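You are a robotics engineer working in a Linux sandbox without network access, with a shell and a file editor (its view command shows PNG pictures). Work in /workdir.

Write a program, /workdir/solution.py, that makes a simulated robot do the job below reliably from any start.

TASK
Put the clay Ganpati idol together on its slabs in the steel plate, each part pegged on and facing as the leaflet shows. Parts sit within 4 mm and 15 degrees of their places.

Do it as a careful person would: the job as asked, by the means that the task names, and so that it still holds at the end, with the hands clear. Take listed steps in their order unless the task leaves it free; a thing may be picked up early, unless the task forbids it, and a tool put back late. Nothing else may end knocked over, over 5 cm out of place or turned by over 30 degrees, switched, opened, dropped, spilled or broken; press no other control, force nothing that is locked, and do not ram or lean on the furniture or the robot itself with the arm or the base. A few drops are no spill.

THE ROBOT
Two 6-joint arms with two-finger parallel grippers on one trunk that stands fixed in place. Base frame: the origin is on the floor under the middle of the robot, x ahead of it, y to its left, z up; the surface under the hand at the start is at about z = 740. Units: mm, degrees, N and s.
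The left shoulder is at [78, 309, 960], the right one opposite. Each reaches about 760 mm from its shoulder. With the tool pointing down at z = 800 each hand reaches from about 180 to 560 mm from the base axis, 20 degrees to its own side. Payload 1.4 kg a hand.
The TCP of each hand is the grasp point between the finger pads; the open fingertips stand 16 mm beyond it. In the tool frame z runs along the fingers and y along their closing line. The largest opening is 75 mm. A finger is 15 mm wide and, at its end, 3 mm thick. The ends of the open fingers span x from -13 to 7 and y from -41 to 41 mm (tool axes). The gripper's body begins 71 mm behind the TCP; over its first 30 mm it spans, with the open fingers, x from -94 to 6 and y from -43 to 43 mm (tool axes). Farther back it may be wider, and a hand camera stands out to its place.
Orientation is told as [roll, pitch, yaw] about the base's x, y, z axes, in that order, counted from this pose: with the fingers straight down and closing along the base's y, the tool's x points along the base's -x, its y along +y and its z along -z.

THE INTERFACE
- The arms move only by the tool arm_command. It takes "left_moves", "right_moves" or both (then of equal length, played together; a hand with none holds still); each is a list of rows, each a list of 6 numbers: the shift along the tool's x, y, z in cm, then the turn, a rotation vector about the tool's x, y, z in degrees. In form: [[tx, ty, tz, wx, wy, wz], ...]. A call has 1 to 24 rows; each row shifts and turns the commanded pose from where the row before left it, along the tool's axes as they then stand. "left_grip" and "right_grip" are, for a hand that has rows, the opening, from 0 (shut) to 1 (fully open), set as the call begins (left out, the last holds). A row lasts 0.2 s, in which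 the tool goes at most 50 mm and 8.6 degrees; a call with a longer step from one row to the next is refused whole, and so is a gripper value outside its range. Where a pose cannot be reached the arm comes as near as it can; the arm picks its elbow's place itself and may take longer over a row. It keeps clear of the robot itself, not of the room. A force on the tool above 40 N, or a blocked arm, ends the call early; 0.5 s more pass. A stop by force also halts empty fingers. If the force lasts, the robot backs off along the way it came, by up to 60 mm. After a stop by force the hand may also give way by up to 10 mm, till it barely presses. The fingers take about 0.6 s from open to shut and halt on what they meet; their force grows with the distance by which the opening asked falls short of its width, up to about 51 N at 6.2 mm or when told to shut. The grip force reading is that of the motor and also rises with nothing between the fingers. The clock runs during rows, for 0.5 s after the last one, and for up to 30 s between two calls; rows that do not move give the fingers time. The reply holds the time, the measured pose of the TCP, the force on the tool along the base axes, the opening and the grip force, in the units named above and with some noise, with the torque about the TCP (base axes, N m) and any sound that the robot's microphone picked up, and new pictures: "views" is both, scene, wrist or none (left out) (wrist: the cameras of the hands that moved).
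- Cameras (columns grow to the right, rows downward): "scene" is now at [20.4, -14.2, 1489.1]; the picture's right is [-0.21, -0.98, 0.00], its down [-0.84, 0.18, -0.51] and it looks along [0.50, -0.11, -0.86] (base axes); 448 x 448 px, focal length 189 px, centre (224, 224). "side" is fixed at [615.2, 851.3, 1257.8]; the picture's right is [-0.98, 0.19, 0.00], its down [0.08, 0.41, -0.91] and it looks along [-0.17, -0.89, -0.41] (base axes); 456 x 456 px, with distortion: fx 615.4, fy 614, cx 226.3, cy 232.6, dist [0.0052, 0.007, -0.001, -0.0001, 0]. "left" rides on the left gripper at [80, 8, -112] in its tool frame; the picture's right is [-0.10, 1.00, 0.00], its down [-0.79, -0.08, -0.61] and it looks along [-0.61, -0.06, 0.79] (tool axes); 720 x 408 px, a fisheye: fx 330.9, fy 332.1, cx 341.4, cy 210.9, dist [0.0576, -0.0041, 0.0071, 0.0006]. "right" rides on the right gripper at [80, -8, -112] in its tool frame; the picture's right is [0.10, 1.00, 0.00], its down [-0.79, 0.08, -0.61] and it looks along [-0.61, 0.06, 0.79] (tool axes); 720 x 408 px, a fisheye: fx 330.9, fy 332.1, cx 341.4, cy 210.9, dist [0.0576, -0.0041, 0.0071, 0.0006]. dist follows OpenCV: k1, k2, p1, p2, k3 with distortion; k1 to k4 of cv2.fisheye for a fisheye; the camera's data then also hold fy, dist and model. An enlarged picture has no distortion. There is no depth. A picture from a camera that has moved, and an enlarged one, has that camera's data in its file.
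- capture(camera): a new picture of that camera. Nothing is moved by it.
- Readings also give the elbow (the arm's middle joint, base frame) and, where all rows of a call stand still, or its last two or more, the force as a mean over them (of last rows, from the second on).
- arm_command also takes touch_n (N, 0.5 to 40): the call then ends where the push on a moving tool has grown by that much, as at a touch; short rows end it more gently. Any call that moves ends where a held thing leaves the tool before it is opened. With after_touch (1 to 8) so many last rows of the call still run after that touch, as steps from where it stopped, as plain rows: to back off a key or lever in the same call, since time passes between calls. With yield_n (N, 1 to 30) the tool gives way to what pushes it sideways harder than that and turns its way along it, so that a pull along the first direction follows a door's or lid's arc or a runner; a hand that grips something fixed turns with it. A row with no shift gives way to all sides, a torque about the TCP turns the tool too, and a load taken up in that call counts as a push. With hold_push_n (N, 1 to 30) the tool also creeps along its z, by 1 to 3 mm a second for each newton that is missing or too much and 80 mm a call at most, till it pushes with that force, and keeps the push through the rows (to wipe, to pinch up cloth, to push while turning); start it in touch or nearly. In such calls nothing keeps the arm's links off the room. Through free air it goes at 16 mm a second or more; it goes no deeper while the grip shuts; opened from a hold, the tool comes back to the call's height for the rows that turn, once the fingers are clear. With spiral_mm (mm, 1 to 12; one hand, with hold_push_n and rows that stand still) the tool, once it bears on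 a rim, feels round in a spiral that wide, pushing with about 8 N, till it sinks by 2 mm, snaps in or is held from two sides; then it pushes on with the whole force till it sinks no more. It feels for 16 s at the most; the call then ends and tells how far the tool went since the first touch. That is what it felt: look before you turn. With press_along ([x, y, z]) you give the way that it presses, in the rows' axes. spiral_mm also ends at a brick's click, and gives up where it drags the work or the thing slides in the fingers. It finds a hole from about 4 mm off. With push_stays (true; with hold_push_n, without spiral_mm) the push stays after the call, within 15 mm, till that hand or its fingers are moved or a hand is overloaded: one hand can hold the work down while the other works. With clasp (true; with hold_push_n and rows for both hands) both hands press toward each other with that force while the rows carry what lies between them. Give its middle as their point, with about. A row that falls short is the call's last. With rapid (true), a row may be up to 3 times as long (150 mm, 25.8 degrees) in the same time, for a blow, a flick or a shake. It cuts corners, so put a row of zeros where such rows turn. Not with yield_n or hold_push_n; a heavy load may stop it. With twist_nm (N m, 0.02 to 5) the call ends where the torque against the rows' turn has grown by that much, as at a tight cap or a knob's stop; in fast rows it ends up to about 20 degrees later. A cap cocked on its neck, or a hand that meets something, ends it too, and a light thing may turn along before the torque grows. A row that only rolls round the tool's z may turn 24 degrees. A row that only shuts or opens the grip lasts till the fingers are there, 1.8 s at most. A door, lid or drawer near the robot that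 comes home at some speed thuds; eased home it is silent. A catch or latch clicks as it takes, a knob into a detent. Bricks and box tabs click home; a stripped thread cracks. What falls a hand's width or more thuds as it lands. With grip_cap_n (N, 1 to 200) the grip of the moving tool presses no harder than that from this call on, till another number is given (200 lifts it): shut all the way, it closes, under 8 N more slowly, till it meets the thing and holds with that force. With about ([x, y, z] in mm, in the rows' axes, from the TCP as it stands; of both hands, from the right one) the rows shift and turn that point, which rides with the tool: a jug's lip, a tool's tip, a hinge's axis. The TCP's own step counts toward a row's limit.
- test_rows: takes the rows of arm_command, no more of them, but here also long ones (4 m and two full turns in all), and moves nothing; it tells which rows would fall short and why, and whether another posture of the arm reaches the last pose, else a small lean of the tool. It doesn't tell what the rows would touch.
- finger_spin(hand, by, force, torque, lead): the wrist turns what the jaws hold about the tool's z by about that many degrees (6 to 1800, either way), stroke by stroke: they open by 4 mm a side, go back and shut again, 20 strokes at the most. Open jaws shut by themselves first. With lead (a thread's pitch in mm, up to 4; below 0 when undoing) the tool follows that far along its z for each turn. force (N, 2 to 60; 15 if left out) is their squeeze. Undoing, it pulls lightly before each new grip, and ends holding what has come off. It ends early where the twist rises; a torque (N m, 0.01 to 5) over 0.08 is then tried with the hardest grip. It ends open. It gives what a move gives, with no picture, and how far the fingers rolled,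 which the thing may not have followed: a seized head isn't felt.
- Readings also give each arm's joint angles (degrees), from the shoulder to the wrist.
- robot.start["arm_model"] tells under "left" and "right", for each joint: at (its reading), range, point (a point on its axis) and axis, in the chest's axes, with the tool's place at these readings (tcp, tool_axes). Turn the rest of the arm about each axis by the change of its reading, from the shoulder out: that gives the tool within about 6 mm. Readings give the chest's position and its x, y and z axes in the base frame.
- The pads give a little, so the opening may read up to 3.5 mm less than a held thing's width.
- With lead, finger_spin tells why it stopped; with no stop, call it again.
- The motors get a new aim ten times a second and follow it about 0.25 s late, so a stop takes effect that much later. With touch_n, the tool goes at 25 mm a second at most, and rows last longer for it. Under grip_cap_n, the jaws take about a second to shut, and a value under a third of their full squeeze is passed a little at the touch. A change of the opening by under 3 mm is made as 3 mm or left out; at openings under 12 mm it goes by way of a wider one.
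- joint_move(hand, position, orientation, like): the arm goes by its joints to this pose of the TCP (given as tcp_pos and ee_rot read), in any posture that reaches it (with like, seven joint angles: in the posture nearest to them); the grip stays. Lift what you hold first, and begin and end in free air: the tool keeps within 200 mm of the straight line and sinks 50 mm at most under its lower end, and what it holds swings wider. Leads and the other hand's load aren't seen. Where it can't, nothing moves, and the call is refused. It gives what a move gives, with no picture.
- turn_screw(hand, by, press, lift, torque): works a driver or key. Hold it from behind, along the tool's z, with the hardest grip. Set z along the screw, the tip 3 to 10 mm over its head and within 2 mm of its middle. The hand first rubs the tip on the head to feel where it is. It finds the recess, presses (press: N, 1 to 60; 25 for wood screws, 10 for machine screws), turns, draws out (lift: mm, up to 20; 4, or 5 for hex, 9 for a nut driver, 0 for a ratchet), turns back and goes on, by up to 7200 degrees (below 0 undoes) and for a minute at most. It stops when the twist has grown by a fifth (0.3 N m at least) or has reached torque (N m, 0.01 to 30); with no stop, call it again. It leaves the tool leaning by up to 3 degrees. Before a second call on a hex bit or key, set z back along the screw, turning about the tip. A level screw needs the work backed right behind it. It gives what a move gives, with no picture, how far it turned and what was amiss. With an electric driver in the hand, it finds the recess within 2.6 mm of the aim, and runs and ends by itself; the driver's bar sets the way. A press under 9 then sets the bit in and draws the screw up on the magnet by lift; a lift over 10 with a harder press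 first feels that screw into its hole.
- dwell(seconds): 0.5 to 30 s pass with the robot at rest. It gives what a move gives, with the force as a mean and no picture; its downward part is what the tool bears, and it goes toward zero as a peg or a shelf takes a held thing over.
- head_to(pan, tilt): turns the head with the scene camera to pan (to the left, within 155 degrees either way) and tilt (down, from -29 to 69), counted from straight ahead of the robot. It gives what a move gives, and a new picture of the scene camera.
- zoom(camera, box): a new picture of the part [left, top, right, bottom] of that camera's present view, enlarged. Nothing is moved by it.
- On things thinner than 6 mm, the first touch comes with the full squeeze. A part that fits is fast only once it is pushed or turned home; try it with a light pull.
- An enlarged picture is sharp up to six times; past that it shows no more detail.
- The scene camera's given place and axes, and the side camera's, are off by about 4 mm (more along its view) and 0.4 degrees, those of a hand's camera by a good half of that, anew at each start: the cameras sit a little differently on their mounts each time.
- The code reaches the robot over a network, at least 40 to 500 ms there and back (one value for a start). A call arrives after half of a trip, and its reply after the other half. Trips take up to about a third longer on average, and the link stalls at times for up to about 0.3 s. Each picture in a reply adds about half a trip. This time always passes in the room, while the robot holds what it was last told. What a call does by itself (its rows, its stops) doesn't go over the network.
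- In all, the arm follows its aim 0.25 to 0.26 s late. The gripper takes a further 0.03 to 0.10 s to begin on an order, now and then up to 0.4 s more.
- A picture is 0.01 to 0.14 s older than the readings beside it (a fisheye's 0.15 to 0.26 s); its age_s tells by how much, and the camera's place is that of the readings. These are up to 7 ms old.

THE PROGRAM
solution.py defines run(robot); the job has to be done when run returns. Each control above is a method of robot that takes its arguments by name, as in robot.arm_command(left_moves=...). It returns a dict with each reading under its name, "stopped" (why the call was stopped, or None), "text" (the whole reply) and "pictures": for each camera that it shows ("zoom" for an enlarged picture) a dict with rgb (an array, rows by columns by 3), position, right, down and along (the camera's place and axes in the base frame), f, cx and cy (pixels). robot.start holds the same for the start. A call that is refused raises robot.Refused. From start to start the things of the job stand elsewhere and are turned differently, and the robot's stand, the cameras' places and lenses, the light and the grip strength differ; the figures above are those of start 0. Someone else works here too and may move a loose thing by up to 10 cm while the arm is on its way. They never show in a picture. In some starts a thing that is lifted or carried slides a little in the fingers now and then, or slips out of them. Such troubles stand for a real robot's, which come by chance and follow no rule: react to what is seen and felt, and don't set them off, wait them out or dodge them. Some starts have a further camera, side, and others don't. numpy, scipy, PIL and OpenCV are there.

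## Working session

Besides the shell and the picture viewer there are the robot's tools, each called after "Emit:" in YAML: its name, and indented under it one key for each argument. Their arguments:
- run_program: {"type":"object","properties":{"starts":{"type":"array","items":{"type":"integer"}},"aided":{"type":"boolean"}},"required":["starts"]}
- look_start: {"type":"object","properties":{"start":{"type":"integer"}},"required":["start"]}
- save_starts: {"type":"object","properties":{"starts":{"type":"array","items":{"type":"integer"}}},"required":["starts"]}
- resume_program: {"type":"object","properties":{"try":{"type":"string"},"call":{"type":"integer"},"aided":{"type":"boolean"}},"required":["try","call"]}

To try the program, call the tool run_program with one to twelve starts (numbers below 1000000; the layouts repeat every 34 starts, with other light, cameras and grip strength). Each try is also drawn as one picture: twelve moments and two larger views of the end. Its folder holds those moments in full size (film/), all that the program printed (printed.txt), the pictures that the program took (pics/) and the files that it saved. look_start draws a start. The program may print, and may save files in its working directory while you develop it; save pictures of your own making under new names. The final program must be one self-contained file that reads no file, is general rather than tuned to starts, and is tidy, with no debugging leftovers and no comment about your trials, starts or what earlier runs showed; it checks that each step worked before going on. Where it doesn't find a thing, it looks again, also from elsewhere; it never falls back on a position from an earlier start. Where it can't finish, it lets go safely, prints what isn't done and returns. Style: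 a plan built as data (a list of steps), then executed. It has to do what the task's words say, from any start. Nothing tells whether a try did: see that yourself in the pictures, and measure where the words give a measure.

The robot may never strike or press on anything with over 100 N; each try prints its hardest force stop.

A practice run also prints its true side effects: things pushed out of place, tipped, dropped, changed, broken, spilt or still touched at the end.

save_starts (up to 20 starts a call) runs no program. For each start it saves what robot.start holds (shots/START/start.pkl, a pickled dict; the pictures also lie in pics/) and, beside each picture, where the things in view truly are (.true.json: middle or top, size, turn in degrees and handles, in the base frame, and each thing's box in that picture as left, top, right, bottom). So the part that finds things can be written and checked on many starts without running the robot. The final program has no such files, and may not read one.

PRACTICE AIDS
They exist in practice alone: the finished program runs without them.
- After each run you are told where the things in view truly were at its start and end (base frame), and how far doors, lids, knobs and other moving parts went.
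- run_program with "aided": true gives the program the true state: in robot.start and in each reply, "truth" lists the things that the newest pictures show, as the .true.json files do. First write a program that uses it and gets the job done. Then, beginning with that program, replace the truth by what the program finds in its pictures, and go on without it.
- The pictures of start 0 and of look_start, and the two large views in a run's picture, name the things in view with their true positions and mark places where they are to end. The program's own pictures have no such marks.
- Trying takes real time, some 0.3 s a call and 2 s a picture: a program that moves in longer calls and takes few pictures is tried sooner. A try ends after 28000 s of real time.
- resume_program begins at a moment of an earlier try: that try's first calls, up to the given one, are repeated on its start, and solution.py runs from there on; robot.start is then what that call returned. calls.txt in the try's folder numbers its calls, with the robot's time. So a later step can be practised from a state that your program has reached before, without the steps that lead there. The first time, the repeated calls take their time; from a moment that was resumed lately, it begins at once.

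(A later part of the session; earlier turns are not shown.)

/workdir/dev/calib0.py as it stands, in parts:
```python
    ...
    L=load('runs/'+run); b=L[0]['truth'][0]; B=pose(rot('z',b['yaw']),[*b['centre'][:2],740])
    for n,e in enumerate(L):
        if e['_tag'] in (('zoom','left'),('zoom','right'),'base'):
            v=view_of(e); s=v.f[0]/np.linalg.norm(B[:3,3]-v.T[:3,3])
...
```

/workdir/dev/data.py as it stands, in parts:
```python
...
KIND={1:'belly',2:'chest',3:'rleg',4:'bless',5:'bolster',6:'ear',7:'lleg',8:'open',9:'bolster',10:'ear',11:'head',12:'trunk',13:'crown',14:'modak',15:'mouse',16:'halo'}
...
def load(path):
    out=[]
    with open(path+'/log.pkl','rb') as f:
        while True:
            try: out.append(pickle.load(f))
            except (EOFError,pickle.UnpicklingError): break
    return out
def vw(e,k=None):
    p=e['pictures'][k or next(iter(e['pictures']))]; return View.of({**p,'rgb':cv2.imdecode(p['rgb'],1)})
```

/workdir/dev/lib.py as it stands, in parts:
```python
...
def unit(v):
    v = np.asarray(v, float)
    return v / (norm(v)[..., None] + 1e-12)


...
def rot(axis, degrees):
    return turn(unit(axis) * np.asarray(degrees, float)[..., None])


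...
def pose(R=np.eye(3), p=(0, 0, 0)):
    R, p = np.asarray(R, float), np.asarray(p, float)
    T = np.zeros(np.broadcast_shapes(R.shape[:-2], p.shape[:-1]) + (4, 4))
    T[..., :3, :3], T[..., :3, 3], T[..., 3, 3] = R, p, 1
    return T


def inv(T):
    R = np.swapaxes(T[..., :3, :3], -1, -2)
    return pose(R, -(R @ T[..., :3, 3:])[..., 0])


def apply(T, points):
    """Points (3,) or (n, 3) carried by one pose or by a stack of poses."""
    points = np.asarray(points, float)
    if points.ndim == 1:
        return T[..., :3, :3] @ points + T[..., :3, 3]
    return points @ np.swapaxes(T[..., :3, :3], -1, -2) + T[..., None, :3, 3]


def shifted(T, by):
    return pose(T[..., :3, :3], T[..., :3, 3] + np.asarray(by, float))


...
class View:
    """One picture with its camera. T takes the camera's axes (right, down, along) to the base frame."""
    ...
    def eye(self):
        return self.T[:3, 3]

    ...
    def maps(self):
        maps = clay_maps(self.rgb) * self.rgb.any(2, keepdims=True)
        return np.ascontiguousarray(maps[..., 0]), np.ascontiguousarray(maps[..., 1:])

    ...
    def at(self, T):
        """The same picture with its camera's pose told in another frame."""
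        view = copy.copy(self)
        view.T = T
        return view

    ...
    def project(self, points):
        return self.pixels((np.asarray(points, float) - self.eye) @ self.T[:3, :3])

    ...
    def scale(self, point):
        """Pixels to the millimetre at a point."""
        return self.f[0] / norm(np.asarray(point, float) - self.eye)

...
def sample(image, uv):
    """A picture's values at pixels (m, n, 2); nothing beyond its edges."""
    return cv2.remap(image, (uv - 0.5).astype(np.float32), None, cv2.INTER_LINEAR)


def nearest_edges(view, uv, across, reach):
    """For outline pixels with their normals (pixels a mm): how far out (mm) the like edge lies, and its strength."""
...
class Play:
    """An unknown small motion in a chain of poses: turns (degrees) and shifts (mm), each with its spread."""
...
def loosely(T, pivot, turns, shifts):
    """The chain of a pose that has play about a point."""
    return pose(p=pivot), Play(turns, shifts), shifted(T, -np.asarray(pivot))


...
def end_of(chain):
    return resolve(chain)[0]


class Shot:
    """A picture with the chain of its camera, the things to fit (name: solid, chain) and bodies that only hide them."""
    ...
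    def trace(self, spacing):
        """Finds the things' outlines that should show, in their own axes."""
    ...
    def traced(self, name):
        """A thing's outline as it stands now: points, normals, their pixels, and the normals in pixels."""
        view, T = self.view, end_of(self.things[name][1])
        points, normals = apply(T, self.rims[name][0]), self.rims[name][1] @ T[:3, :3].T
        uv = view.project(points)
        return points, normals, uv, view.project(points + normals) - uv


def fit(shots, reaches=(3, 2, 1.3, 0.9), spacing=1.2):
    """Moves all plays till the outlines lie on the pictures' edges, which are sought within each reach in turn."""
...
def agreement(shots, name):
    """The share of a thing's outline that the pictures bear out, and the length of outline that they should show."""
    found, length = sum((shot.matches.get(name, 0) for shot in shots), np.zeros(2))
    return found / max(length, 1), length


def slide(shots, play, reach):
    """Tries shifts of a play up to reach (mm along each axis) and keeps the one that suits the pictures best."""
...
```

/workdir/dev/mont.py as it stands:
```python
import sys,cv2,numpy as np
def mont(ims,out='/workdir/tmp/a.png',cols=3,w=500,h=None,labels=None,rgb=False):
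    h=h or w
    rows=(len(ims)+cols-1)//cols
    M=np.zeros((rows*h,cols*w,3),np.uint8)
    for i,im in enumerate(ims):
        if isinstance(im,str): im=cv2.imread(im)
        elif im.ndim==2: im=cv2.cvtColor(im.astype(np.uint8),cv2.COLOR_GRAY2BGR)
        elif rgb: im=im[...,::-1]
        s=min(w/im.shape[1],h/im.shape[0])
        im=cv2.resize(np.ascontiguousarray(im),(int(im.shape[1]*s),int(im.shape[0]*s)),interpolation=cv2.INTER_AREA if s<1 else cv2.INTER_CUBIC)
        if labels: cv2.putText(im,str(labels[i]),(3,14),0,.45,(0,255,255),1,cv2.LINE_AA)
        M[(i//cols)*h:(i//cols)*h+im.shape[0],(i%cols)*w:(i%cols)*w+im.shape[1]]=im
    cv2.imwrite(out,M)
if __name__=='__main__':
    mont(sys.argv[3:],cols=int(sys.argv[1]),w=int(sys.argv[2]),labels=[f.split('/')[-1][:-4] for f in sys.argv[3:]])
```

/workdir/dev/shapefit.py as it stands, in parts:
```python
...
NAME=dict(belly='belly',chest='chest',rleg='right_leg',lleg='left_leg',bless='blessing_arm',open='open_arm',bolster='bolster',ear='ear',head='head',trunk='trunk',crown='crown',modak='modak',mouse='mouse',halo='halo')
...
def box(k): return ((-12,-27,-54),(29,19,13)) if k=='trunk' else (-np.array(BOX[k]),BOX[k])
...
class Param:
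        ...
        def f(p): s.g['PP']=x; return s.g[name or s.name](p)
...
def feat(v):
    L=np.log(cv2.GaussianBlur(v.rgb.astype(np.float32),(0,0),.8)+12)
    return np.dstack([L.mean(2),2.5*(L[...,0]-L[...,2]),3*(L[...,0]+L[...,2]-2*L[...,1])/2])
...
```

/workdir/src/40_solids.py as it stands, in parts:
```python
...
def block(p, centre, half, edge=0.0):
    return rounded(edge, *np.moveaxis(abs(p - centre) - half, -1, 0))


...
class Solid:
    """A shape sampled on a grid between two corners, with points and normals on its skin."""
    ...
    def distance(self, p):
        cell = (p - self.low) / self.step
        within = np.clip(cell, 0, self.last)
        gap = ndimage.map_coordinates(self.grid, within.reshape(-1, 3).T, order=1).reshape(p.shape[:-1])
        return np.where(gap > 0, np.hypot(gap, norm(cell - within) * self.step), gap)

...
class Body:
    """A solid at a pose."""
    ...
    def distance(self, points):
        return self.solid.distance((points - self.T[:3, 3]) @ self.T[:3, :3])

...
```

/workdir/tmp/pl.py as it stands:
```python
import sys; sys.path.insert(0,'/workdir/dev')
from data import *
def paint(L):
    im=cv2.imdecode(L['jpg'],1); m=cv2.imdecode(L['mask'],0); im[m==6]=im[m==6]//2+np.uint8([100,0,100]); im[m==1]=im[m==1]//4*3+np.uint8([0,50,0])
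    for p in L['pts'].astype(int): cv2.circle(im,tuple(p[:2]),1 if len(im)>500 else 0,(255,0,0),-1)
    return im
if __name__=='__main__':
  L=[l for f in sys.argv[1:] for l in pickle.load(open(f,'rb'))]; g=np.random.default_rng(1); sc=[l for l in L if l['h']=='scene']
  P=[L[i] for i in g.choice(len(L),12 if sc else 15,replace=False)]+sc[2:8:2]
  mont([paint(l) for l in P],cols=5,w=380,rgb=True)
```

View /workdir/tmp/a.png

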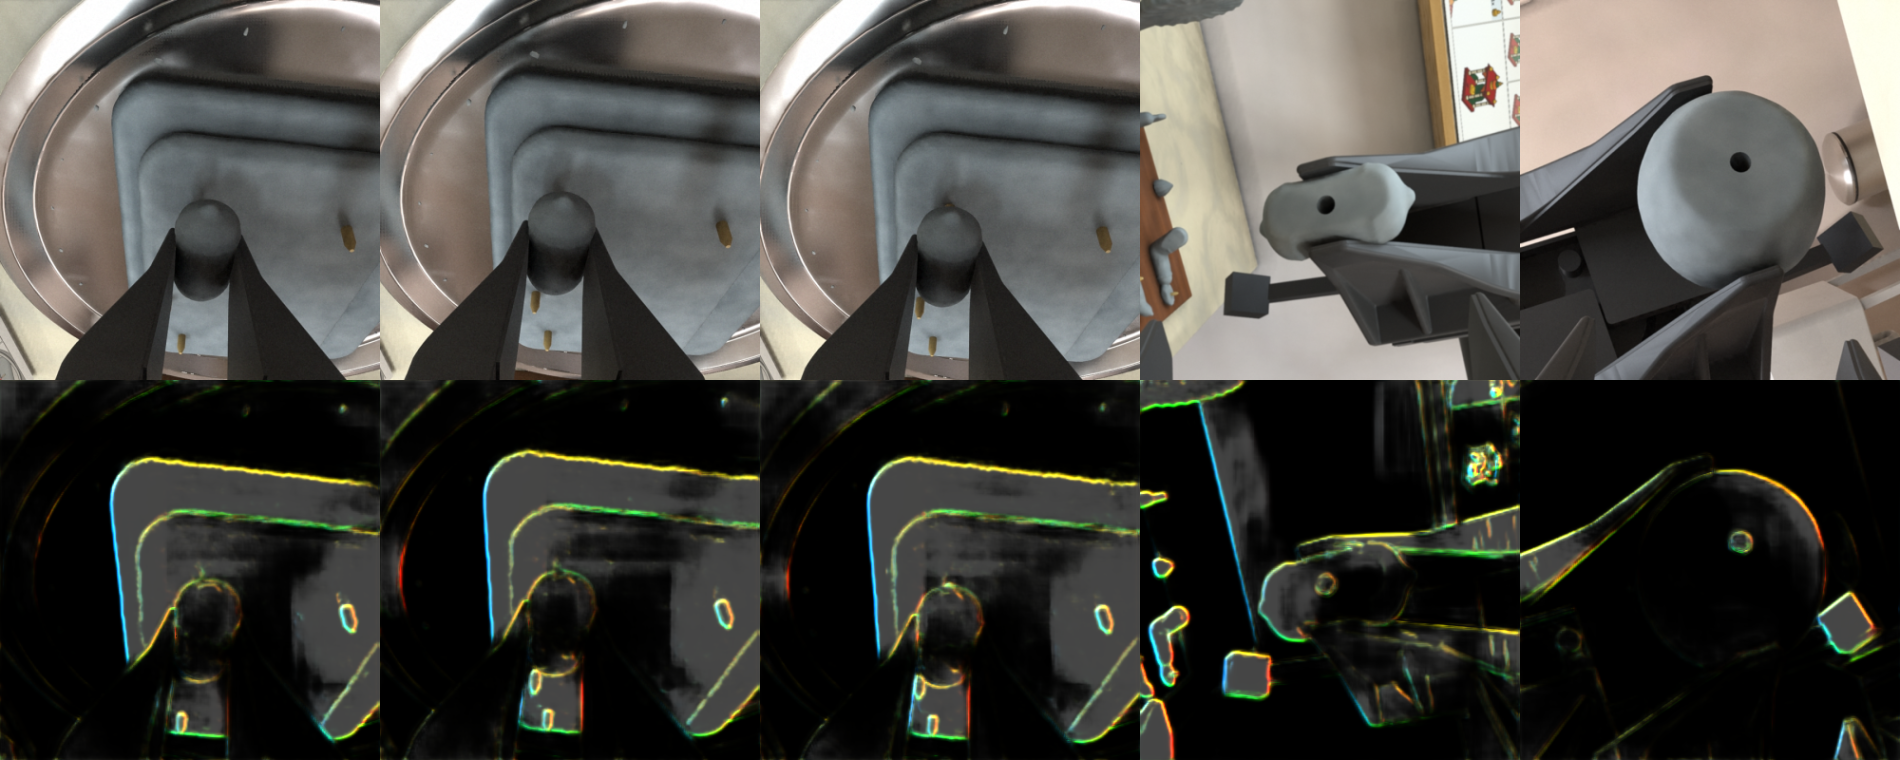

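```bash
cd /workdir; cat > tmp/t1.py <<'E'
import sys; sys.path.insert(0,'/workdir/dev')
from data import *
import collections
for run in('010_start5','011_start5','012_start5'):
  try:
    L=load('runs/'+run); out=[]
    for k,e in enumerate(L):
        if e['_tag']=='cal' and e['_name']!='mark': continue
        if e['_name']=='mark' or e['pictures']: out.append((e['_name'][:2],e['_tag'],[k for k in e if k[0]!='_' and k!='pictures'] if e['_name']=='mark' else e['_args'].get('camera')))
    print(run,len(out),out[:12]); print(collections.Counter(str(o[1]) for o in out if o[0]=='zo'))
  except Exception as x: print(x)
E
python tmp/t1.py; ls runs; ls runs/012_start5; ls runs/012_start5/*.py 2>/dev/null
```

```text
010_start5 146 [('st', None, None), ('ma', 'cal', ['errors', 'W', 'base']), ('zo', ('own', 9), 'right'), ('ma', ('own', 9), ['T', 'tool', 'G', 'gap', 'i']), ('zo', ('show', 9), 'left'), ('ma', ('show', 9), ['T', 'tool', 'gap', 'G', 'i']), ('zo', ('show', 9), 'left'), ('ma', ('show', 9), ['T', 'tool', 'gap', 'G', 'i']), ('zo', ('show', 9), 'left'), ('ma', ('show', 9), ['T', 'tool', 'gap', 'G', 'i']), ('zo', ('show', 9), 'left'), ('ma', ('show', 9), ['T', 'tool', 'gap', 'G', 'i'])]
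Counter({'gripper': 12, "('show', 9)": 5, "('show', 7)": 5, "('show', 8)": 5, "('show', 10)": 5, "('show', 14)": 5, "('show', 13)": 5, "('show', 1)": 5, "('show', 3)": 5, "('show', 4)": 5, "('show', 15)": 5, "('own', 9)": 1, "('own', 7)": 1, "('own', 8)": 1, "('own', 10)": 1, "('own', 14)": 1, "('own', 13)": 1, "('own', 1)": 1, "('own', 3)": 1, "('own', 4)": 1, "('own', 15)": 1})
011_start5 137 [('st', None, None), ('zo', ('wide', 'left'), 'left'), ('ma', ('wide', 'left'), ['h', 'motors', 'lag']), ('zo', ('wide', 'left'), 'left'), ('ma', ('wide', 'left'), ['h', 'motors', 'lag']), ('zo', ('wide', 'left'), 'left'), ('ma', ('wide', 'left'), ['h', 'motors', 'lag']), ('zo', ('wide', 'left'), 'left'), ('ma', ('wide', 'left'), ['h', 'motors', 'lag']), ('zo', ('wide', 'left'), 'left'), ('ma', ('wide', 'left'), ['h', 'motors', 'lag']), ('zo', ('wide', 'left'), 'left')]
Counter({"('wide', 'left')": 47, "('wide', 'right')": 15, "('fingers', 'left')": 3, "('fingers', 'right')": 3})
012_start5 49 [('st', None, None), ('ma', 'cal', ['errors', 'W', 'base']), ('zo', ('peg', 9), 'right'), ('ma', ('peg', 9), ['T', 'tool', 'G', 'foot']), ('zo', ('hover', 9), 'right'), ('ma', ('hover', 9), ['T', 'tool', 'end', 'G', 'foot']), ('zo', ('hover', 9), 'right'), ('ma', ('hover', 9), ['T', 'tool', 'end', 'G', 'foot']), ('zo', ('hover', 9), 'right'), ('ma', ('hover', 9), ['T', 'tool', 'end', 'G', 'foot']), ('zo', ('hover', 9), 'right'), ('ma', ('hover', 9), ['T', 'tool', 'end', 'G', 'foot'])]
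Counter({"('hover', 9)": 22, "('peg', 9)": 1, "('after', 9)": 1})
002_start1
003_start1
004_start1
005_start0
005_start12
005_start2
005_start3
006_start13
006_start2
006_start9
007_start0
007_start1
007_start10
007_start14
007_start15
007_start17
007_start19
007_start3
007_start4
007_start5
007_start6
007_start7
008_start13
009_start13
009_start5
009_start9
010_start13
010_start5
010_start9
011_start13
011_start2
011_start5
011_start9
012_start13
012_start5
012_start9
013_start5
013_start9
calls.txt
film
film.png
log.pkl
pics
printed.txt
say.txt
solution.py
runs/012_start5/solution.py
```

```bash
cd /workdir; cat > dev/lab2.py <<'E'
"""Labels from pictures with roughly known bodies, using the fit of the program (net + plain gradients)."""
import sys,os; sys.path.insert(0,'/workdir/dev')
from data import *
import shapefit as SF, lib
import hashlib
def solids():
    key='/workdir/tmp/sol_%s.pkl'%hashlib.md5((open(SF.SRC).read()+open('/workdir/src/40_solids.py').read()).encode()).hexdigest()[:8]
    if os.path.exists(key): return pickle.load(open(key,'rb'))
    S={k:Solid(getattr(lib,SF.NAME[k]),*SF.box(k),step=1. if k=='halo' else .7,margin=4) for k in SF.NAME}
    S['slabs']=Solid(slabs,(-102,-92,0),(102,84,40),1.,4); S['finger']=Solid(finger,(-95,0,-63),(8,23,17),1.); S['wrist']=Solid(wrist,(-96,-45,-190),(106,45,-60),2.)
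    S['palm']=Solid(palm_,(-96,-45,-90),(8,45,-60),1.); os.system('rm -f /workdir/tmp/sol_*.pkl'); pickle.dump(S,open(key,'wb')); return S
def palm_(p): return block(p,(-44,0,-74),(50,44,12),2)
import lab2 as _self; palm_=_self.palm_ if __name__=='__main__' else palm_
SOL=solids()
def grippers(G,eye):
    out=[]
    for T,gap in G:
        out+=[Body(SOL['finger'],T@pose(np.diag([1,sg,1]),(0,sg*gap/2,0))) for sg in(1,-1)]; w=Body(SOL['wrist'],T); out.append(Body(SOL['palm'],T) if w.distance(eye[None])[0]<5 else w)
    return out
def scaled(v,k):
    if k>=1: return View(v.rgb,v.T,v.f,v.c)
    n=int(round(v.rgb.shape[0]*k)); k=n/v.rgb.shape[0]; return View(cv2.resize(v.rgb,None,fx=k,fy=k,interpolation=cv2.INTER_AREA),v.T,v.f*k,v.c*k)
def boost(v,gain=.45):
    F=SF.feat(v); gx=cv2.Sobel(F,cv2.CV_32F,1,0)/8; gy=cv2.Sobel(F,cv2.CV_32F,0,1)/8; a,b=(gx*gx).sum(2),(gy*gy).sum(2); m=np.sqrt(a+b)+1e-6
    s=gain*m*m/(m*m+.025**2+cv2.dilate(m,np.ones((7,7)))**2*.7)*1.7; e=np.dstack([np.sqrt(a)/m*s,np.sqrt(b)/m*s]*2)
    v.__dict__['maps']=(v.maps[0],np.float32(v.maps[1]+e*(1-v.maps[1])*.8)); return v
def depth(b,v):
    h,w=v.rgb.shape[:2]; P=apply(b.T,b.solid.points); z=(P-v.eye)@v.T[:3,2]; P,z=P[z>10],z[z>10]; uv=v.project(P)+40; k=(uv>=0).all(1)&(uv[:,0]<w+80)&(uv[:,1]<h+80)
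    if not k.any(): return None
    uv,z=uv[k].astype(int),z[k]; D=np.full((h+80,w+80),1e4,np.float32); np.minimum.at(D,(uv[:,1],uv[:,0]),z); n=min(int(v.f[0]/np.percentile(z,3)*b.solid.step*1.6)+2,41)|1; K=np.ones((n,n),np.uint8)
    return cv2.dilate(cv2.erode(D,K),K)[40:-40,40:-40]
def disc(r): r=max(int(r+.5),1); return cv2.getStructuringElement(cv2.MORPH_ELLIPSE,(2*r+1,)*2)
def label(v,bodies,grips,good=.6,gain=.45,snap=(.7,.6),trust=()):
    """bodies: {name:(kind,T,sure)}"""
    rgb=v.rgb; boost(v,gain); block_=grippers(grips,v.eye); th={}
    for n,(k,T,sure) in bodies.items():
        c=apply(T,SOL[k].centre); far=v.scale(c)<.9; th[n]=(SOL[k],loosely(T,c,*((0,0) if far or not sure else (.15,.6) if k=='slabs' else snap if sure==2 else (.7,1.5))))
    sh=Shot(v,(v.T,Play(.05,.4)),th,block_); fit([sh],(2.5,1.6,1.1,.9)); v=sh.view; sh.trace(.4); mask=np.zeros(rgb.shape[:2],np.uint8); Zb=np.full(mask.shape,1e4,np.float32); who=mask.copy(); unk=mask.copy(); pts=[np.zeros((0,5))]; Q={}
    for n,(k,T,sure) in bodies.items():
        b=Body(SOL[k],end_of(th[n][1]))
        if (b.centre-v.eye)@v.T[:3,2]<0: continue
        D=depth(b,v)
        if D is None: continue
        q,ln=agreement([sh],n); sc=v.scale(b.centre); ok=sure and sc>.9 and (q>(good if k!='slabs' else good-.1) or (n in trust and q>good-.25) or (sure==2 and ln<25)); Q[n]=round(q,2)
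        if ok:
            who[D<Zb]=1; Zb=np.minimum(Zb,D)
            if n in sh.rims: _,_,uv,d=sh.traced(n); pts.append(np.c_[uv,unit(d),np.full(len(uv),.3 if k=='slabs' else 3 if n in trust else 1)])
        else: unk|=cv2.dilate(np.uint8(D<np.minimum(Zb+30,9e3)),disc((4 if sure else 12)*sc))
    for b in block_:
        D=depth(b,v)
        if D is not None: who[D<Zb]=2; Zb=np.minimum(Zb,D)
    cl=np.uint8(who==1); mask[cv2.dilate(cl,disc(1))>0]=2; mask[cv2.erode(cl,disc(1))>0]=1; g=np.uint8(who==2)
    mask[(cv2.dilate(g,disc(6))>0)&(cv2.dilate(cl,disc(6))>0)]=2; mask[(unk>0)&(cv2.erode(g,disc(12))==0)]=6
    pts=np.concatenate(pts).astype(np.float32)
    return dict(jpg=cv2.imencode('.jpg',rgb,[cv2.IMWRITE_JPEG_QUALITY,95,cv2.IMWRITE_JPEG_SAMPLING_FACTOR,cv2.IMWRITE_JPEG_SAMPLING_FACTOR_444])[1],mask=cv2.imencode('.png',mask)[1],pts=pts[:,:4].copy(),w=pts[:,4].copy(),q=Q,h='hand')
def draw(sh,names=None,size=None):
    im=sh.picture.rgb.copy(); k=(size or im.shape[1])/im.shape[1]; im=cv2.resize(im,None,fx=k,fy=k,interpolation=cv2.INTER_AREA if k<1 else cv2.INTER_LINEAR)
    for n in sh.rims:
        if names is None or n in names:
            _,_,uv,d=sh.traced(n); m,s=nearest_edges(sh.picture,uv,d,.9)
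            for p,a in zip(uv,(s>.2)&(abs(m)<.8)): cv2.circle(im,tuple((p*k*16-8).astype(int)),11,(0,255,0) if a else (255,0,0),-1,cv2.LINE_AA,4)
    return im
E
cat > dev/inhand.py <<'E'
from lab2 import *
from harness import load as load_
def holes(shots,k,G):
    out=[]; zb=SOL[k].points[:,2].min()
    for sh in shots[1:]:
        v=sh.view; T=end_of(sh.things['held'][1]); e=apply(inv(T),v.eye)
        if unit(e)[2]>-.45: continue
        xs=np.arange(-40,40,.2); P=np.stack(np.meshgrid(xs,xs,[zb]),-1)[:,:,0]; im=sample(v.rgb,v.project(apply(T,P))).astype(np.float32).mean(2); im=np.log(im+8); ins=SOL[k].distance(P+[0,0,2.5])<-.8
        d=lambda r:disc(r/.2).astype(np.float32); a=d(2.3); b=d(4.4); o=(len(b)-len(d(3.2)))//2; b[o:-o,o:-o]*=1-d(3.2); R=(cv2.filter2D(im,-1,b/b.sum())-cv2.filter2D(im,-1,a/a.sum()))*ins
        j,i=np.unravel_index(R.argmax(),R.shape)
        if R.max()>.5: out.append([xs[i],xs[j]])
    return out
def run010(s,pics):
    L=load(f'runs/010_start{s}'); W=[e for e in L if e['_name']=='mark' and 'W' in e][0]; tr=L[0]['truth']; out=[]; H={}
    bodies={i:(k,W['W']@pose(rot(Z,tr[i]['yaw']),tr[i]['centre']+OFF_),0 if tr[i]['tilt']>8 else 1) for i,k in KIND.items() if i<16}; bodies[0]=('slabs',W['base'],1)
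    o=tr[8]; bodies[16]=('halo',W['W']@pose(rot(Z,o['yaw']),[o['centre'][0]+236,o['centre'][1]-13,831]),0)
    groups={}
    for e,m in zip(L,L[1:]):
        if e['_name']=='zoom' and m['_name']=='mark' and 'G' in m: groups.setdefault(m['i'],[]).append((e,m))
    for i,g in groups.items():
        k=KIND[i]; G=g[0][1]['G']; c=apply(G,SOL[k].centre); pl=Play(4,2); shots=[]
        for e,m in g:
            v=vw(e).at(m['T']); v=scaled(v,3.2/v.scale(m['tool'][:3,3])); own=e['_tag'][0]=='own'
            shots.append(Shot(boost(v),(pose(p=m['tool'][:3,3]),Play(.1,.3) if own else Play(.3,2.5),shifted(v.T,-m['tool'][:3,3])),{'held':(SOL[k],(m['tool']@pose(p=c),pl,shifted(G,-c)))},grippers([(m['tool'],m['gap']+1.5)],v.eye)))
        for sh in shots[1:]: slide([sh],sh.camera[1],6)
        fit(shots,(4,3,3,2,2,1.3,1.1,.9)); q=[agreement([sh],'held')[0] for sh in shots]; h=holes(shots,k,G); H[k]=h
        print(s,k,np.round(q,1),pl.x,np.median(h,0) if h else '',np.std(h,0) if h else '',len(h))
        for sh,(e,m) in zip(shots,g):
            B={j:b for j,b in bodies.items() if j!=i}; B['held']=(k,end_of(sh.things['held'][1]),2); v=sh.view
            out.append(label(View(v.rgb,v.T,v.f,v.c),B,[(m['tool'],m['gap']+1.5)],trust=['held'])); out[-1]['weight']=2.5 if sh is shots[0] else 1.2
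        pics.append(draw(shots[0])); pics.append(draw(shots[2%len(shots)]))
        bodies[i]=(*bodies[i][:2],1 if bodies[i][2] else 0)
    pickle.dump(out,open(f'tmp/lab_010_{s}.pkl','wb')); return H
OFF_=SF.OFF
if __name__=='__main__':
    pics=[]
    for s in sys.argv[1:]: run010(int(s),pics)
    mont(pics[:24],cols=8,w=240,rgb=True)
E
OMP_NUM_THREADS=1 python dev/inhand.py 5
```

```text
5 bolster [1.  1.  1.  0.9 0.9 1. ] [-1.   0.5  0.5  1.4  0.  -1.3] [0.2 0. ] [0.2 0.1] 5
5 lleg [1.  0.9 0.9 1.  0.9 1. ] [ 0.4 -0.1 -0.9 -0.1  0.4  0.3] [ 15. -13.] [0.5 0.5] 5
5 open [1.  1.  1.  1.  1.  0.9] [-8.8  0.7  0.9  2.2  4.3 -1.7] [1.5 4.9] [0.3 0.2] 4
5 ear [1.  1.  0.9 1.  1.  1. ] [-2.   6.3 -4.4 -1.7 -1.4 -1.7] [-13.6  -0.2] [0.1 0.2] 4
5 modak [0.9 0.9 0.9 0.9 1.  0.9] [-2.  -0.3 -0.1  2.3  0.1 -0.8] [ 0.2 -0.3] [1.1 0.5] 4
5 crown [0.8 0.9 0.9 0.9 0.9 0.9] [ 0.2  0.9  0.6  0.7  0.9 -0.8] [ 0.  -0.1] [0.2 0.2] 4
5 belly [1. 1. 1. 1. 1. 1.] [ 0.9 -0.5  0.   2.7  1.2  1.5] [-0.6 -0.4] [0.3 0.2] 4
5 rleg [1.  0.9 1.  0.9 1.  1. ] [-0.3  0.5  0.5  1.8 -0.3  2.7] [-15.2 -13.4] [0.2 0.5] 3
5 bless [0.9 0.9 0.9 0.9 0.9 0.9] [ 1.5  1.  -7.5  3.8 -3.5  3.1] [ 1.2 -2.8] [0.1 0.1] 5
5 mouse [0.9 0.9 0.9 0.9 0.9 0.9] [ 0.   1.  -1.   3.3  0.2  2.8] [2.2 0.8] [0.3 0.2] 4
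```

View /workdir/tmp/a.png

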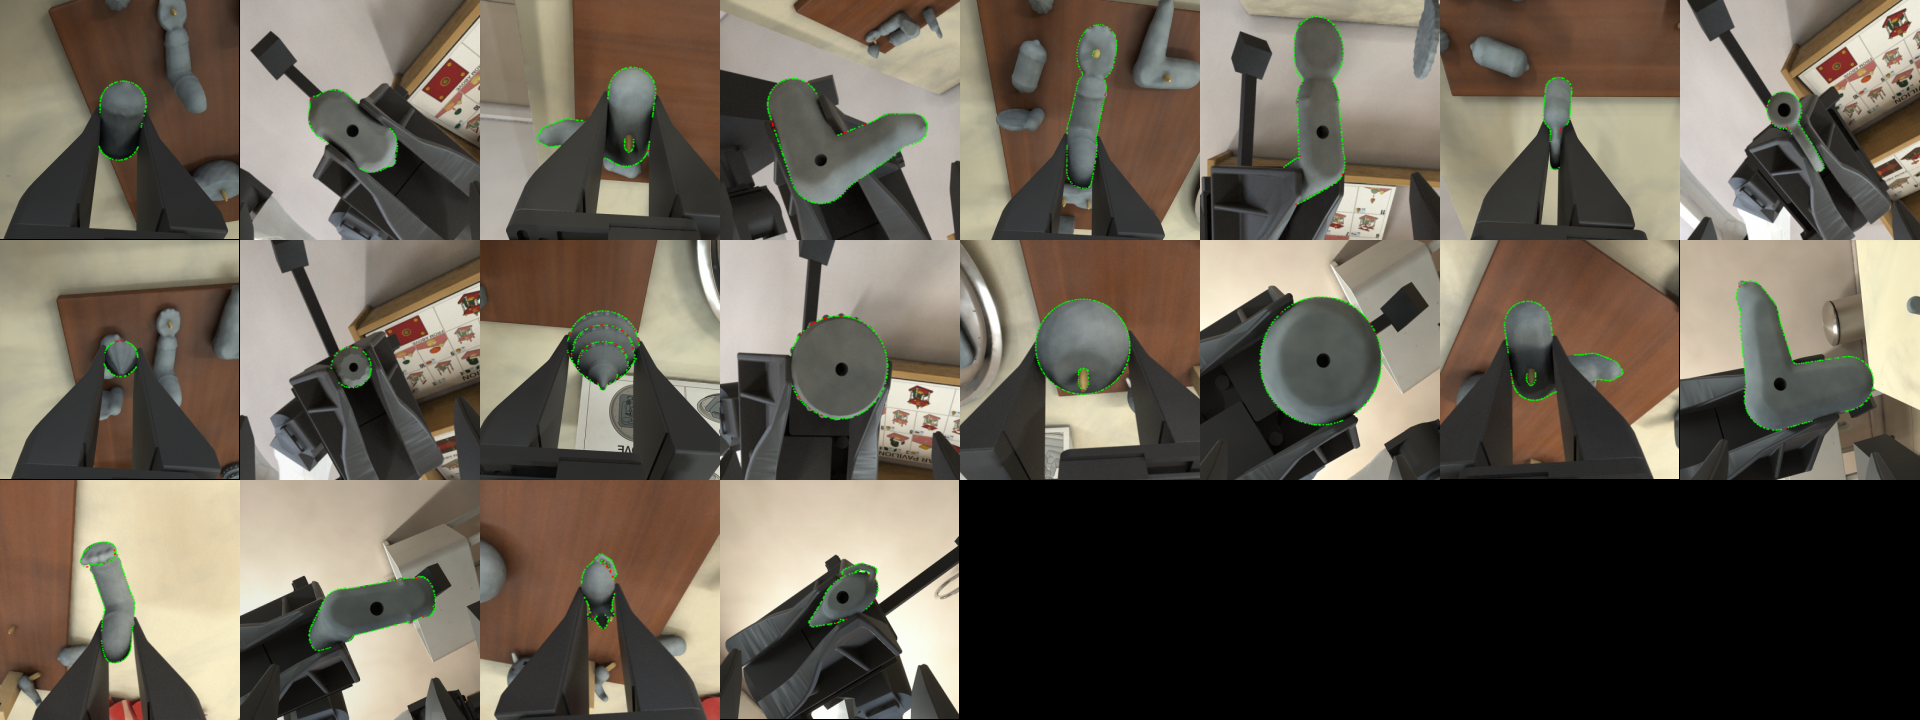

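```bash
cd /workdir; (OMP_NUM_THREADS=1 python dev/inhand.py 9 13 > tmp/o1 2>&1 &) ; cat > dev/lab012.py <<'E'
from lab2 import *
pics=[]
for s in(5,9,13):
    L=load(f'runs/012_start{s}'); W=[e for e in L if e['_name']=='mark' and 'W' in e][0]; tr=L[0]['truth']; out=[]; gap=75; base=W['base']
    bodies={i:(k,W['W']@pose(rot(Z,tr[i]['yaw']),tr[i]['centre']+SF.OFF),0) for i,k in KIND.items() if i<16}; Gs={}
    for n,(e,m) in enumerate(zip(L,L[1:])):
        gap=e.get('right_finger_gap',gap)
        if e['_name']=='zoom' and m['_name']=='mark' and 'G' in m and 'T' in m:
            i=e['_tag'][1]; k=KIND[i]; v=vw(e).at(m['T']); v=scaled(v,3.2/v.scale(m['tool'][:3,3])); G=Gs.get(i,m['G']); c=apply(G,SOL[k].centre); grip=[(m['tool'],gap+1.5)]
            held=(m['tool']@pose(p=c),Play(3,1.5),shifted(G,-c)); b=loosely(base,base[:3,3],(0,0,1.5),(3,3,.7))
            sh=Shot(boost(v),(v.T,),{'held':(SOL[k],held),0:(SOL['slabs'],b)},grippers(grip,v.eye)); slide([sh],b[1],(9,9,0)); fit([sh],(3,3,2,2,1.3,.9)); q=[agreement([sh],x)[0] for x in('held',0)]
            if q[1]>.7: base=end_of(b)
            if min(q)>.7:
                B={j:b for j,b in bodies.items() if j!=i}; B['held']=(k,end_of(held),2); B[0]=('slabs',end_of(b),1)
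                out.append(label(View(v.rgb,v.T,v.f,v.c),B,grip,trust=['held'])); out[-1]['weight']=1.5
            if n%5==0: pics.append(draw(sh))
    print(s,len(out)); pickle.dump(out,open(f'tmp/lab_012_{s}.pkl','wb'))
mont(pics[:12],cols=6,w=300,rgb=True)
E
OMP_NUM_THREADS=1 python dev/lab012.py; while pgrep -f inhand.py >/dev/null; do sleep 2; done; cat tmp/o1; python tmp/pl.py tmp/lab_012_*.pkl tmp/lab_010_9.pkl
```

```text
5 1
9 2
13 2
9 bolster [1.  0.9 0.9 1.  0.9 1. ] [-1.1  1.1  1.1  4.  -0.8 -0.4] [ 0.2 -0.2] [0.1 0.2] 3
9 chest [1.  1.  1.  1.  1.  0.9] [-0.6  1.1  0.5  3.4  2.6  1.1] [ 0.1 -0.5] [0.2 0.3] 4
9 lleg [1.  0.9 1.  0.6 1.  0.9] [ 0.4  1.3  1.7  2.9 -1.3  0.8] [ 14.4 -13.2] [1.1 3. ] 5
9 open [1.  1.  1.  0.9 0.9 0.9] [-5.8  1.   2.6  2.1  4.7 -0.1] [1.4 5.2] [0.3 0.3] 3
9 modak [1.  1.  0.5 0.5 0.9 0.6] [-0.4  0.8 -0.   2.1  0.8  1.6] [ 1.7 -1.2] [1.3 1.4] 2
9 crown [0.8 0.7 0.9 0.9 0.9 0.9] [0.3 1.8 0.5 2.2 0.6 0.3] [ 0.1 -0.2] [0.9 0.8] 4
9 belly [1. 1. 1. 1. 1. 1.] [ 0.7  0.2 -0.3 -0.  -1.2  2.1] [-0.4 -0.4] [0.3 0.1] 4
9 rleg [1.  0.9 1.  0.9 0.9 1. ] [ 0.1  1.1 -1.1 -0.8  1.1  2.7] [-14.2 -13. ] [0.1 0.2] 4
9 bless [0.9 0.9 0.9 0.9 0.9 1. ] [ 4.4  1.2 -1.5  0.2 -3.   3.3] [ 1.2 -2.9] [0.4 0.2] 4
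9 mouse [0.9 0.9 0.6 0.9 0.8 0.8] [-0.7  0.4 -2.8 -0.7 -1.3  2.9] [2.5 0.4] [0.8 1.2] 4
13 bolster [1.  1.  0.9 1.  0.9 1. ] [-3.4 -0.6 -0.3 -2.1  0.4 -0.5] [ 0.1 -0.6] [1.4 3.4] 4
13 chest [0.9 1.  0.9 0.9 0.9 0.9] [-0.3 -0.6 -0.3 -0.8 -0.1  0.8] [ 0.  -0.6] [0.3 0.2] 3
13 lleg [0.9 1.  0.9 1.  1.  1. ] [ 0.5  0.  -2.9  1.2  0.1  0.8] [ 15.  -12.8] [0.5 0.3] 3
13 open [1.  1.  1.  0.9 0.9 1. ] [-7.8  0.7  0.5  2.5  3.7 -1. ] [1.2 4.8] [0.3 0.1] 5
13 modak [0.2 0.5 0.4 0.6 0.6 0.8] [-1.2 -0.1 -0.  -1.3  1.  -1.1]   0
13 crown [0.8 0.9 0.9 0.9 0.9 0.9] [ 0.5  1.1  1.4 -0.7  1.8 -0.6] [ 0.1 -0.2] [0.2 0.2] 4
13 belly [1. 1. 1. 1. 1. 1.] [ 0.4  0.5 -1.   3.9  0.4  2.3] [ 0.2 -0.4] [0.1 0.1] 5
13 rleg [1.  0.9 1.  1.  1.  0.9] [ 0.5  0.1 -1.4 -2.5  2.4  0.4] [-14.2 -13.1] [0.1 0.6] 4
13 bless [0.9 0.9 0.9 1.  1.  1. ] [11.7 -0.2 -4.9  1.7 -2.4  1.5] [ 1.1 -2.7] [0.3 0.2] 4
13 head [1.  0.9 0.9 1.  0.9 0.9] [ 0.5  0.3 -0.7  0.6 -0.3  2.6] [-0.2  2.2] [0.1 0.1] 3
13 mouse [0.9 0.9 0.9 0.9 0.9 0.9] [-1.2  0.9 -3.3  4.8 -0.7  0.6] [2.4 0.2] [0.1 0.1] 4
```

View /workdir/tmp/a.png

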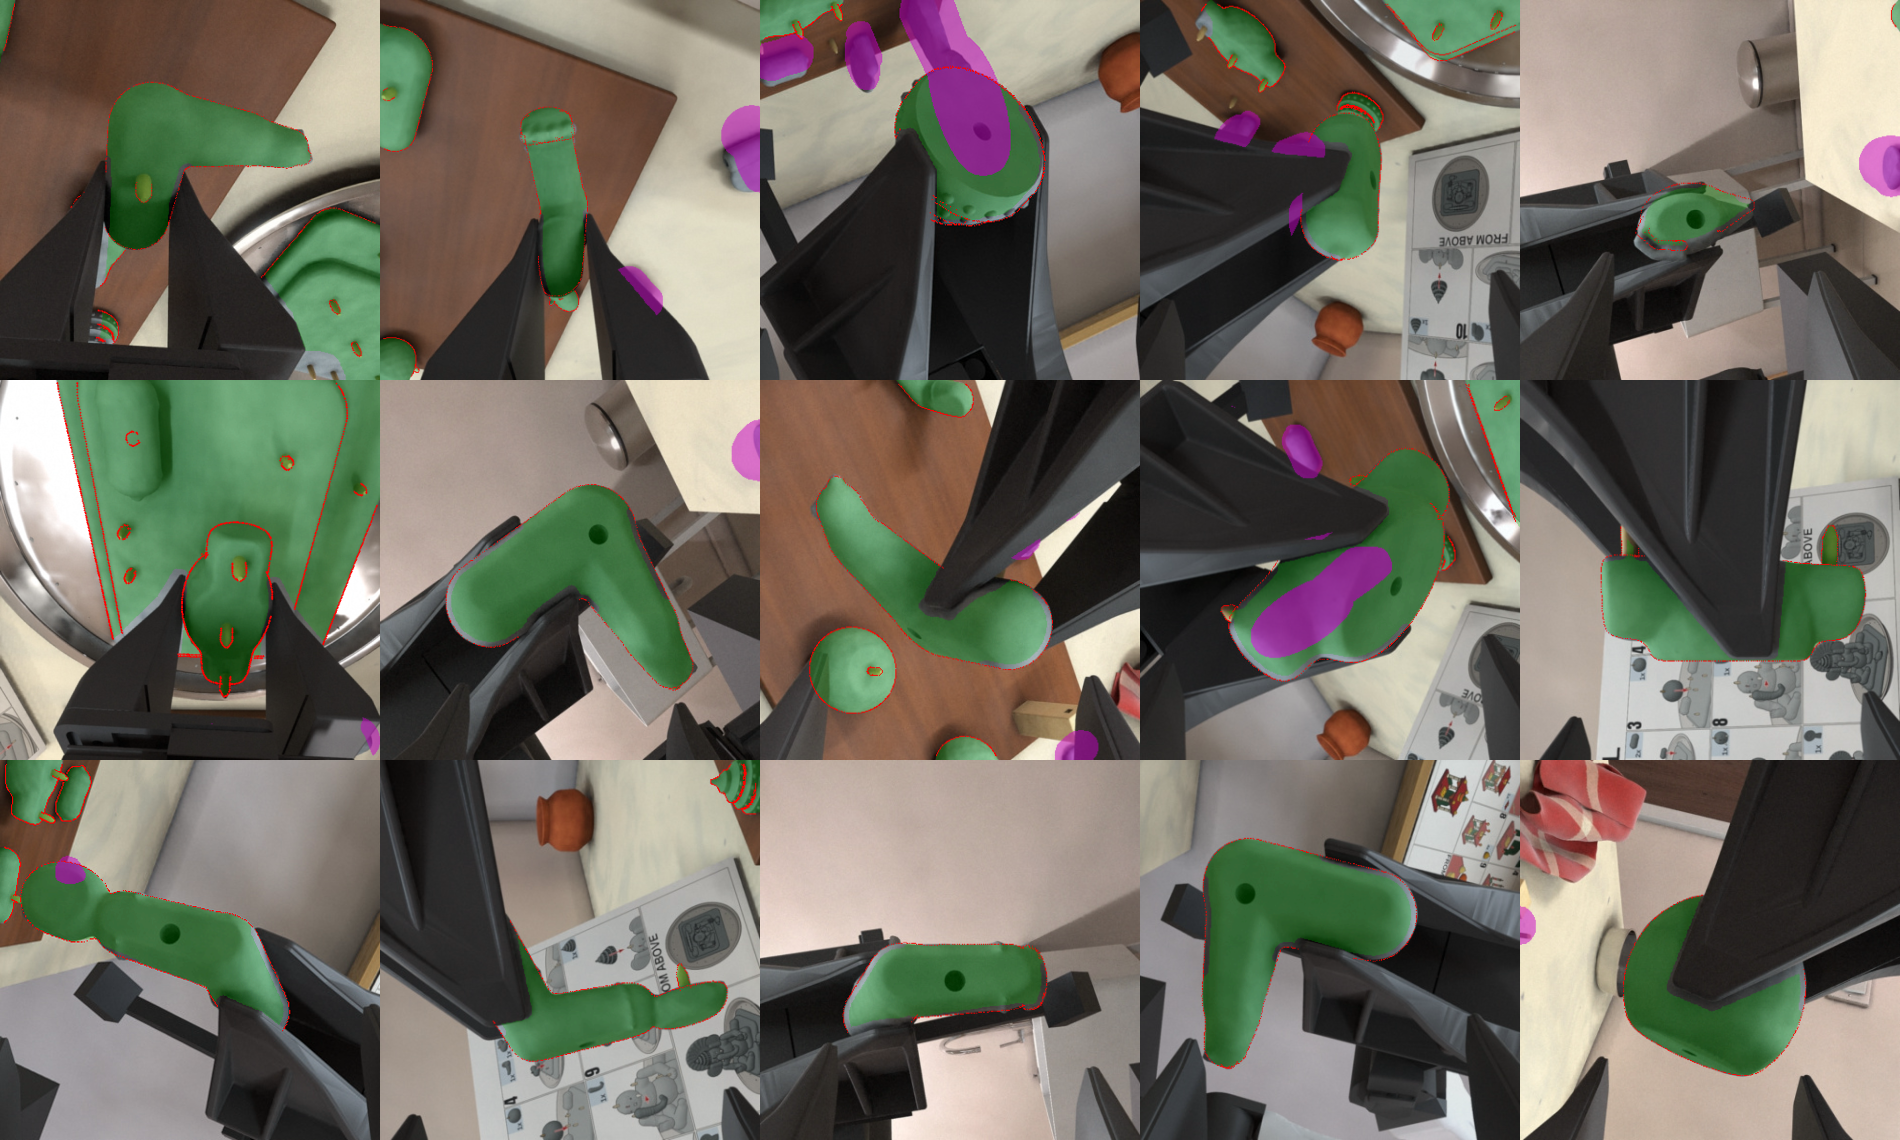

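```bash
cd /workdir
sed -i 's/            if n%5==0: pics.append(draw(sh))/            if n%3==0: pics.append(draw(sh)); print(np.round(q,2),end="")/' dev/lab012.py;  OMP_NUM_THREADS=1 python dev/lab012.py
```

```text
5 1
9 2
13 2Traceback (most recent call last):
  File "/workdir/dev/lab012.py", line 18, in <module>
    mont(pics[:12],cols=6,w=300,rgb=True)
    ~~~~^^^^^^^^^^^^^^^^^^^^^^^^^^^^^^^^^
  File "/workdir/dev/mont.py", line 14, in mont
    cv2.imwrite(out,M)
    ~~~~~~~~~~~^^^^^^^
cv2.error: OpenCV(4.12.0) /io/opencv/modules/imgcodecs/src/loadsave.cpp:1146: error: (-215:Assertion failed) !_img.empty() in function 'imwrite'
```

View /workdir/tmp/a.png

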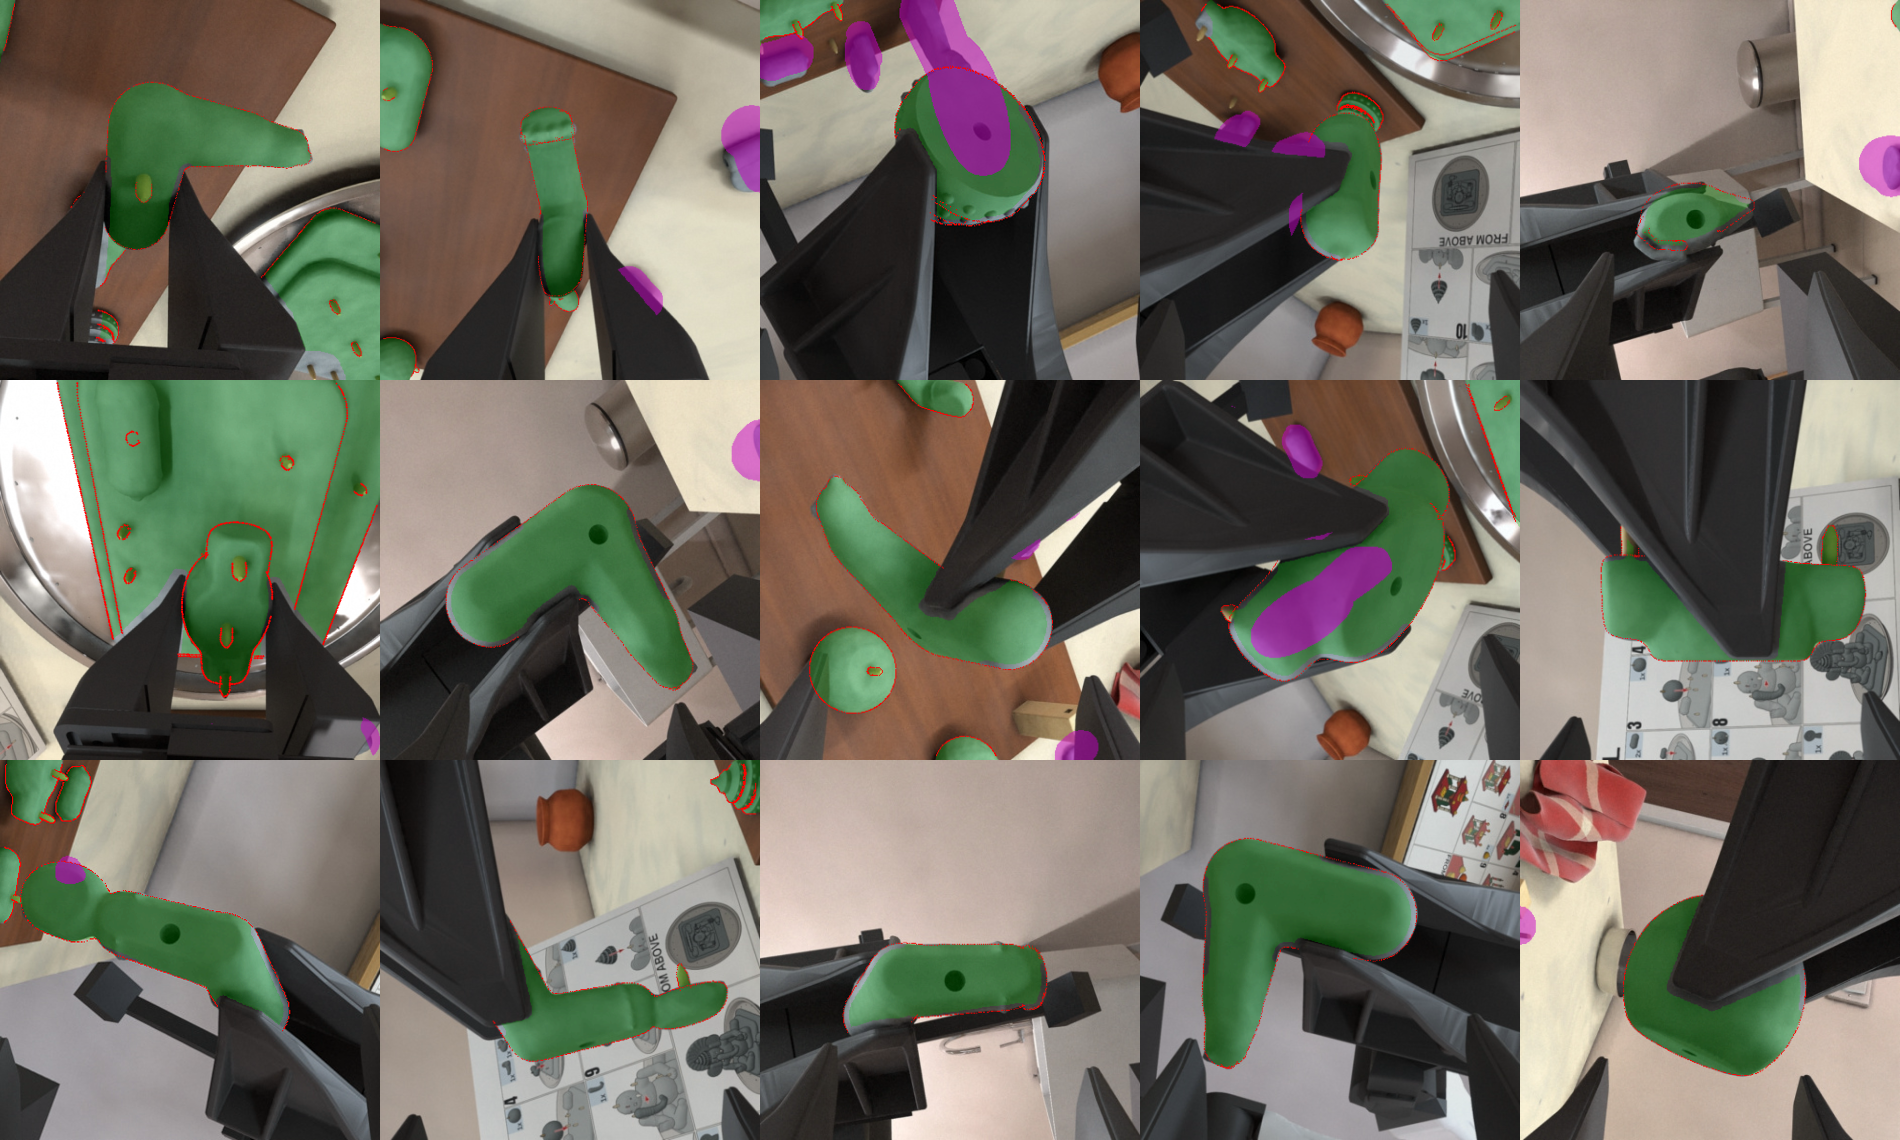

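```bash
cd /workdir; python - <<'E'
s=open('dev/lab012.py').read()
s=s.replace("for n,(e,m) in enumerate(zip(L,L[1:])):","for n,e in enumerate(L):\n        m=next((x for x in L[n+1:] if x['_name'] in('mark','zoom')),L[0])")
s=s.replace("; B[0]=('slabs',end_of(b),1)","; B[0]=('slabs',end_of(b),1)\n                if i==2: B[9]=('bolster',end_of(b)@pose(p=(56.3,43.2,37.5)),0)")
s=s.replace('''if n%3==0: pics.append(draw(sh)); print(np.round(q,2),end="")''','''if len(out)%7==0: pics.append(draw(sh)); print(np.round(q,2),end="")''').replace("['weight']=1.5","['weight']=.8")
open('dev/lab012.py','w').write(s)
E
OMP_NUM_THREADS=1 python dev/lab012.py
```

```text
[0.9 0.9][0.9 0.9][1.  0.9]5 23
[0.9 0.8][0.9 0.8][0.9 0.8]9 27
[0.9 0.9][0.9 0.9][0.9 0.9]13 24
```

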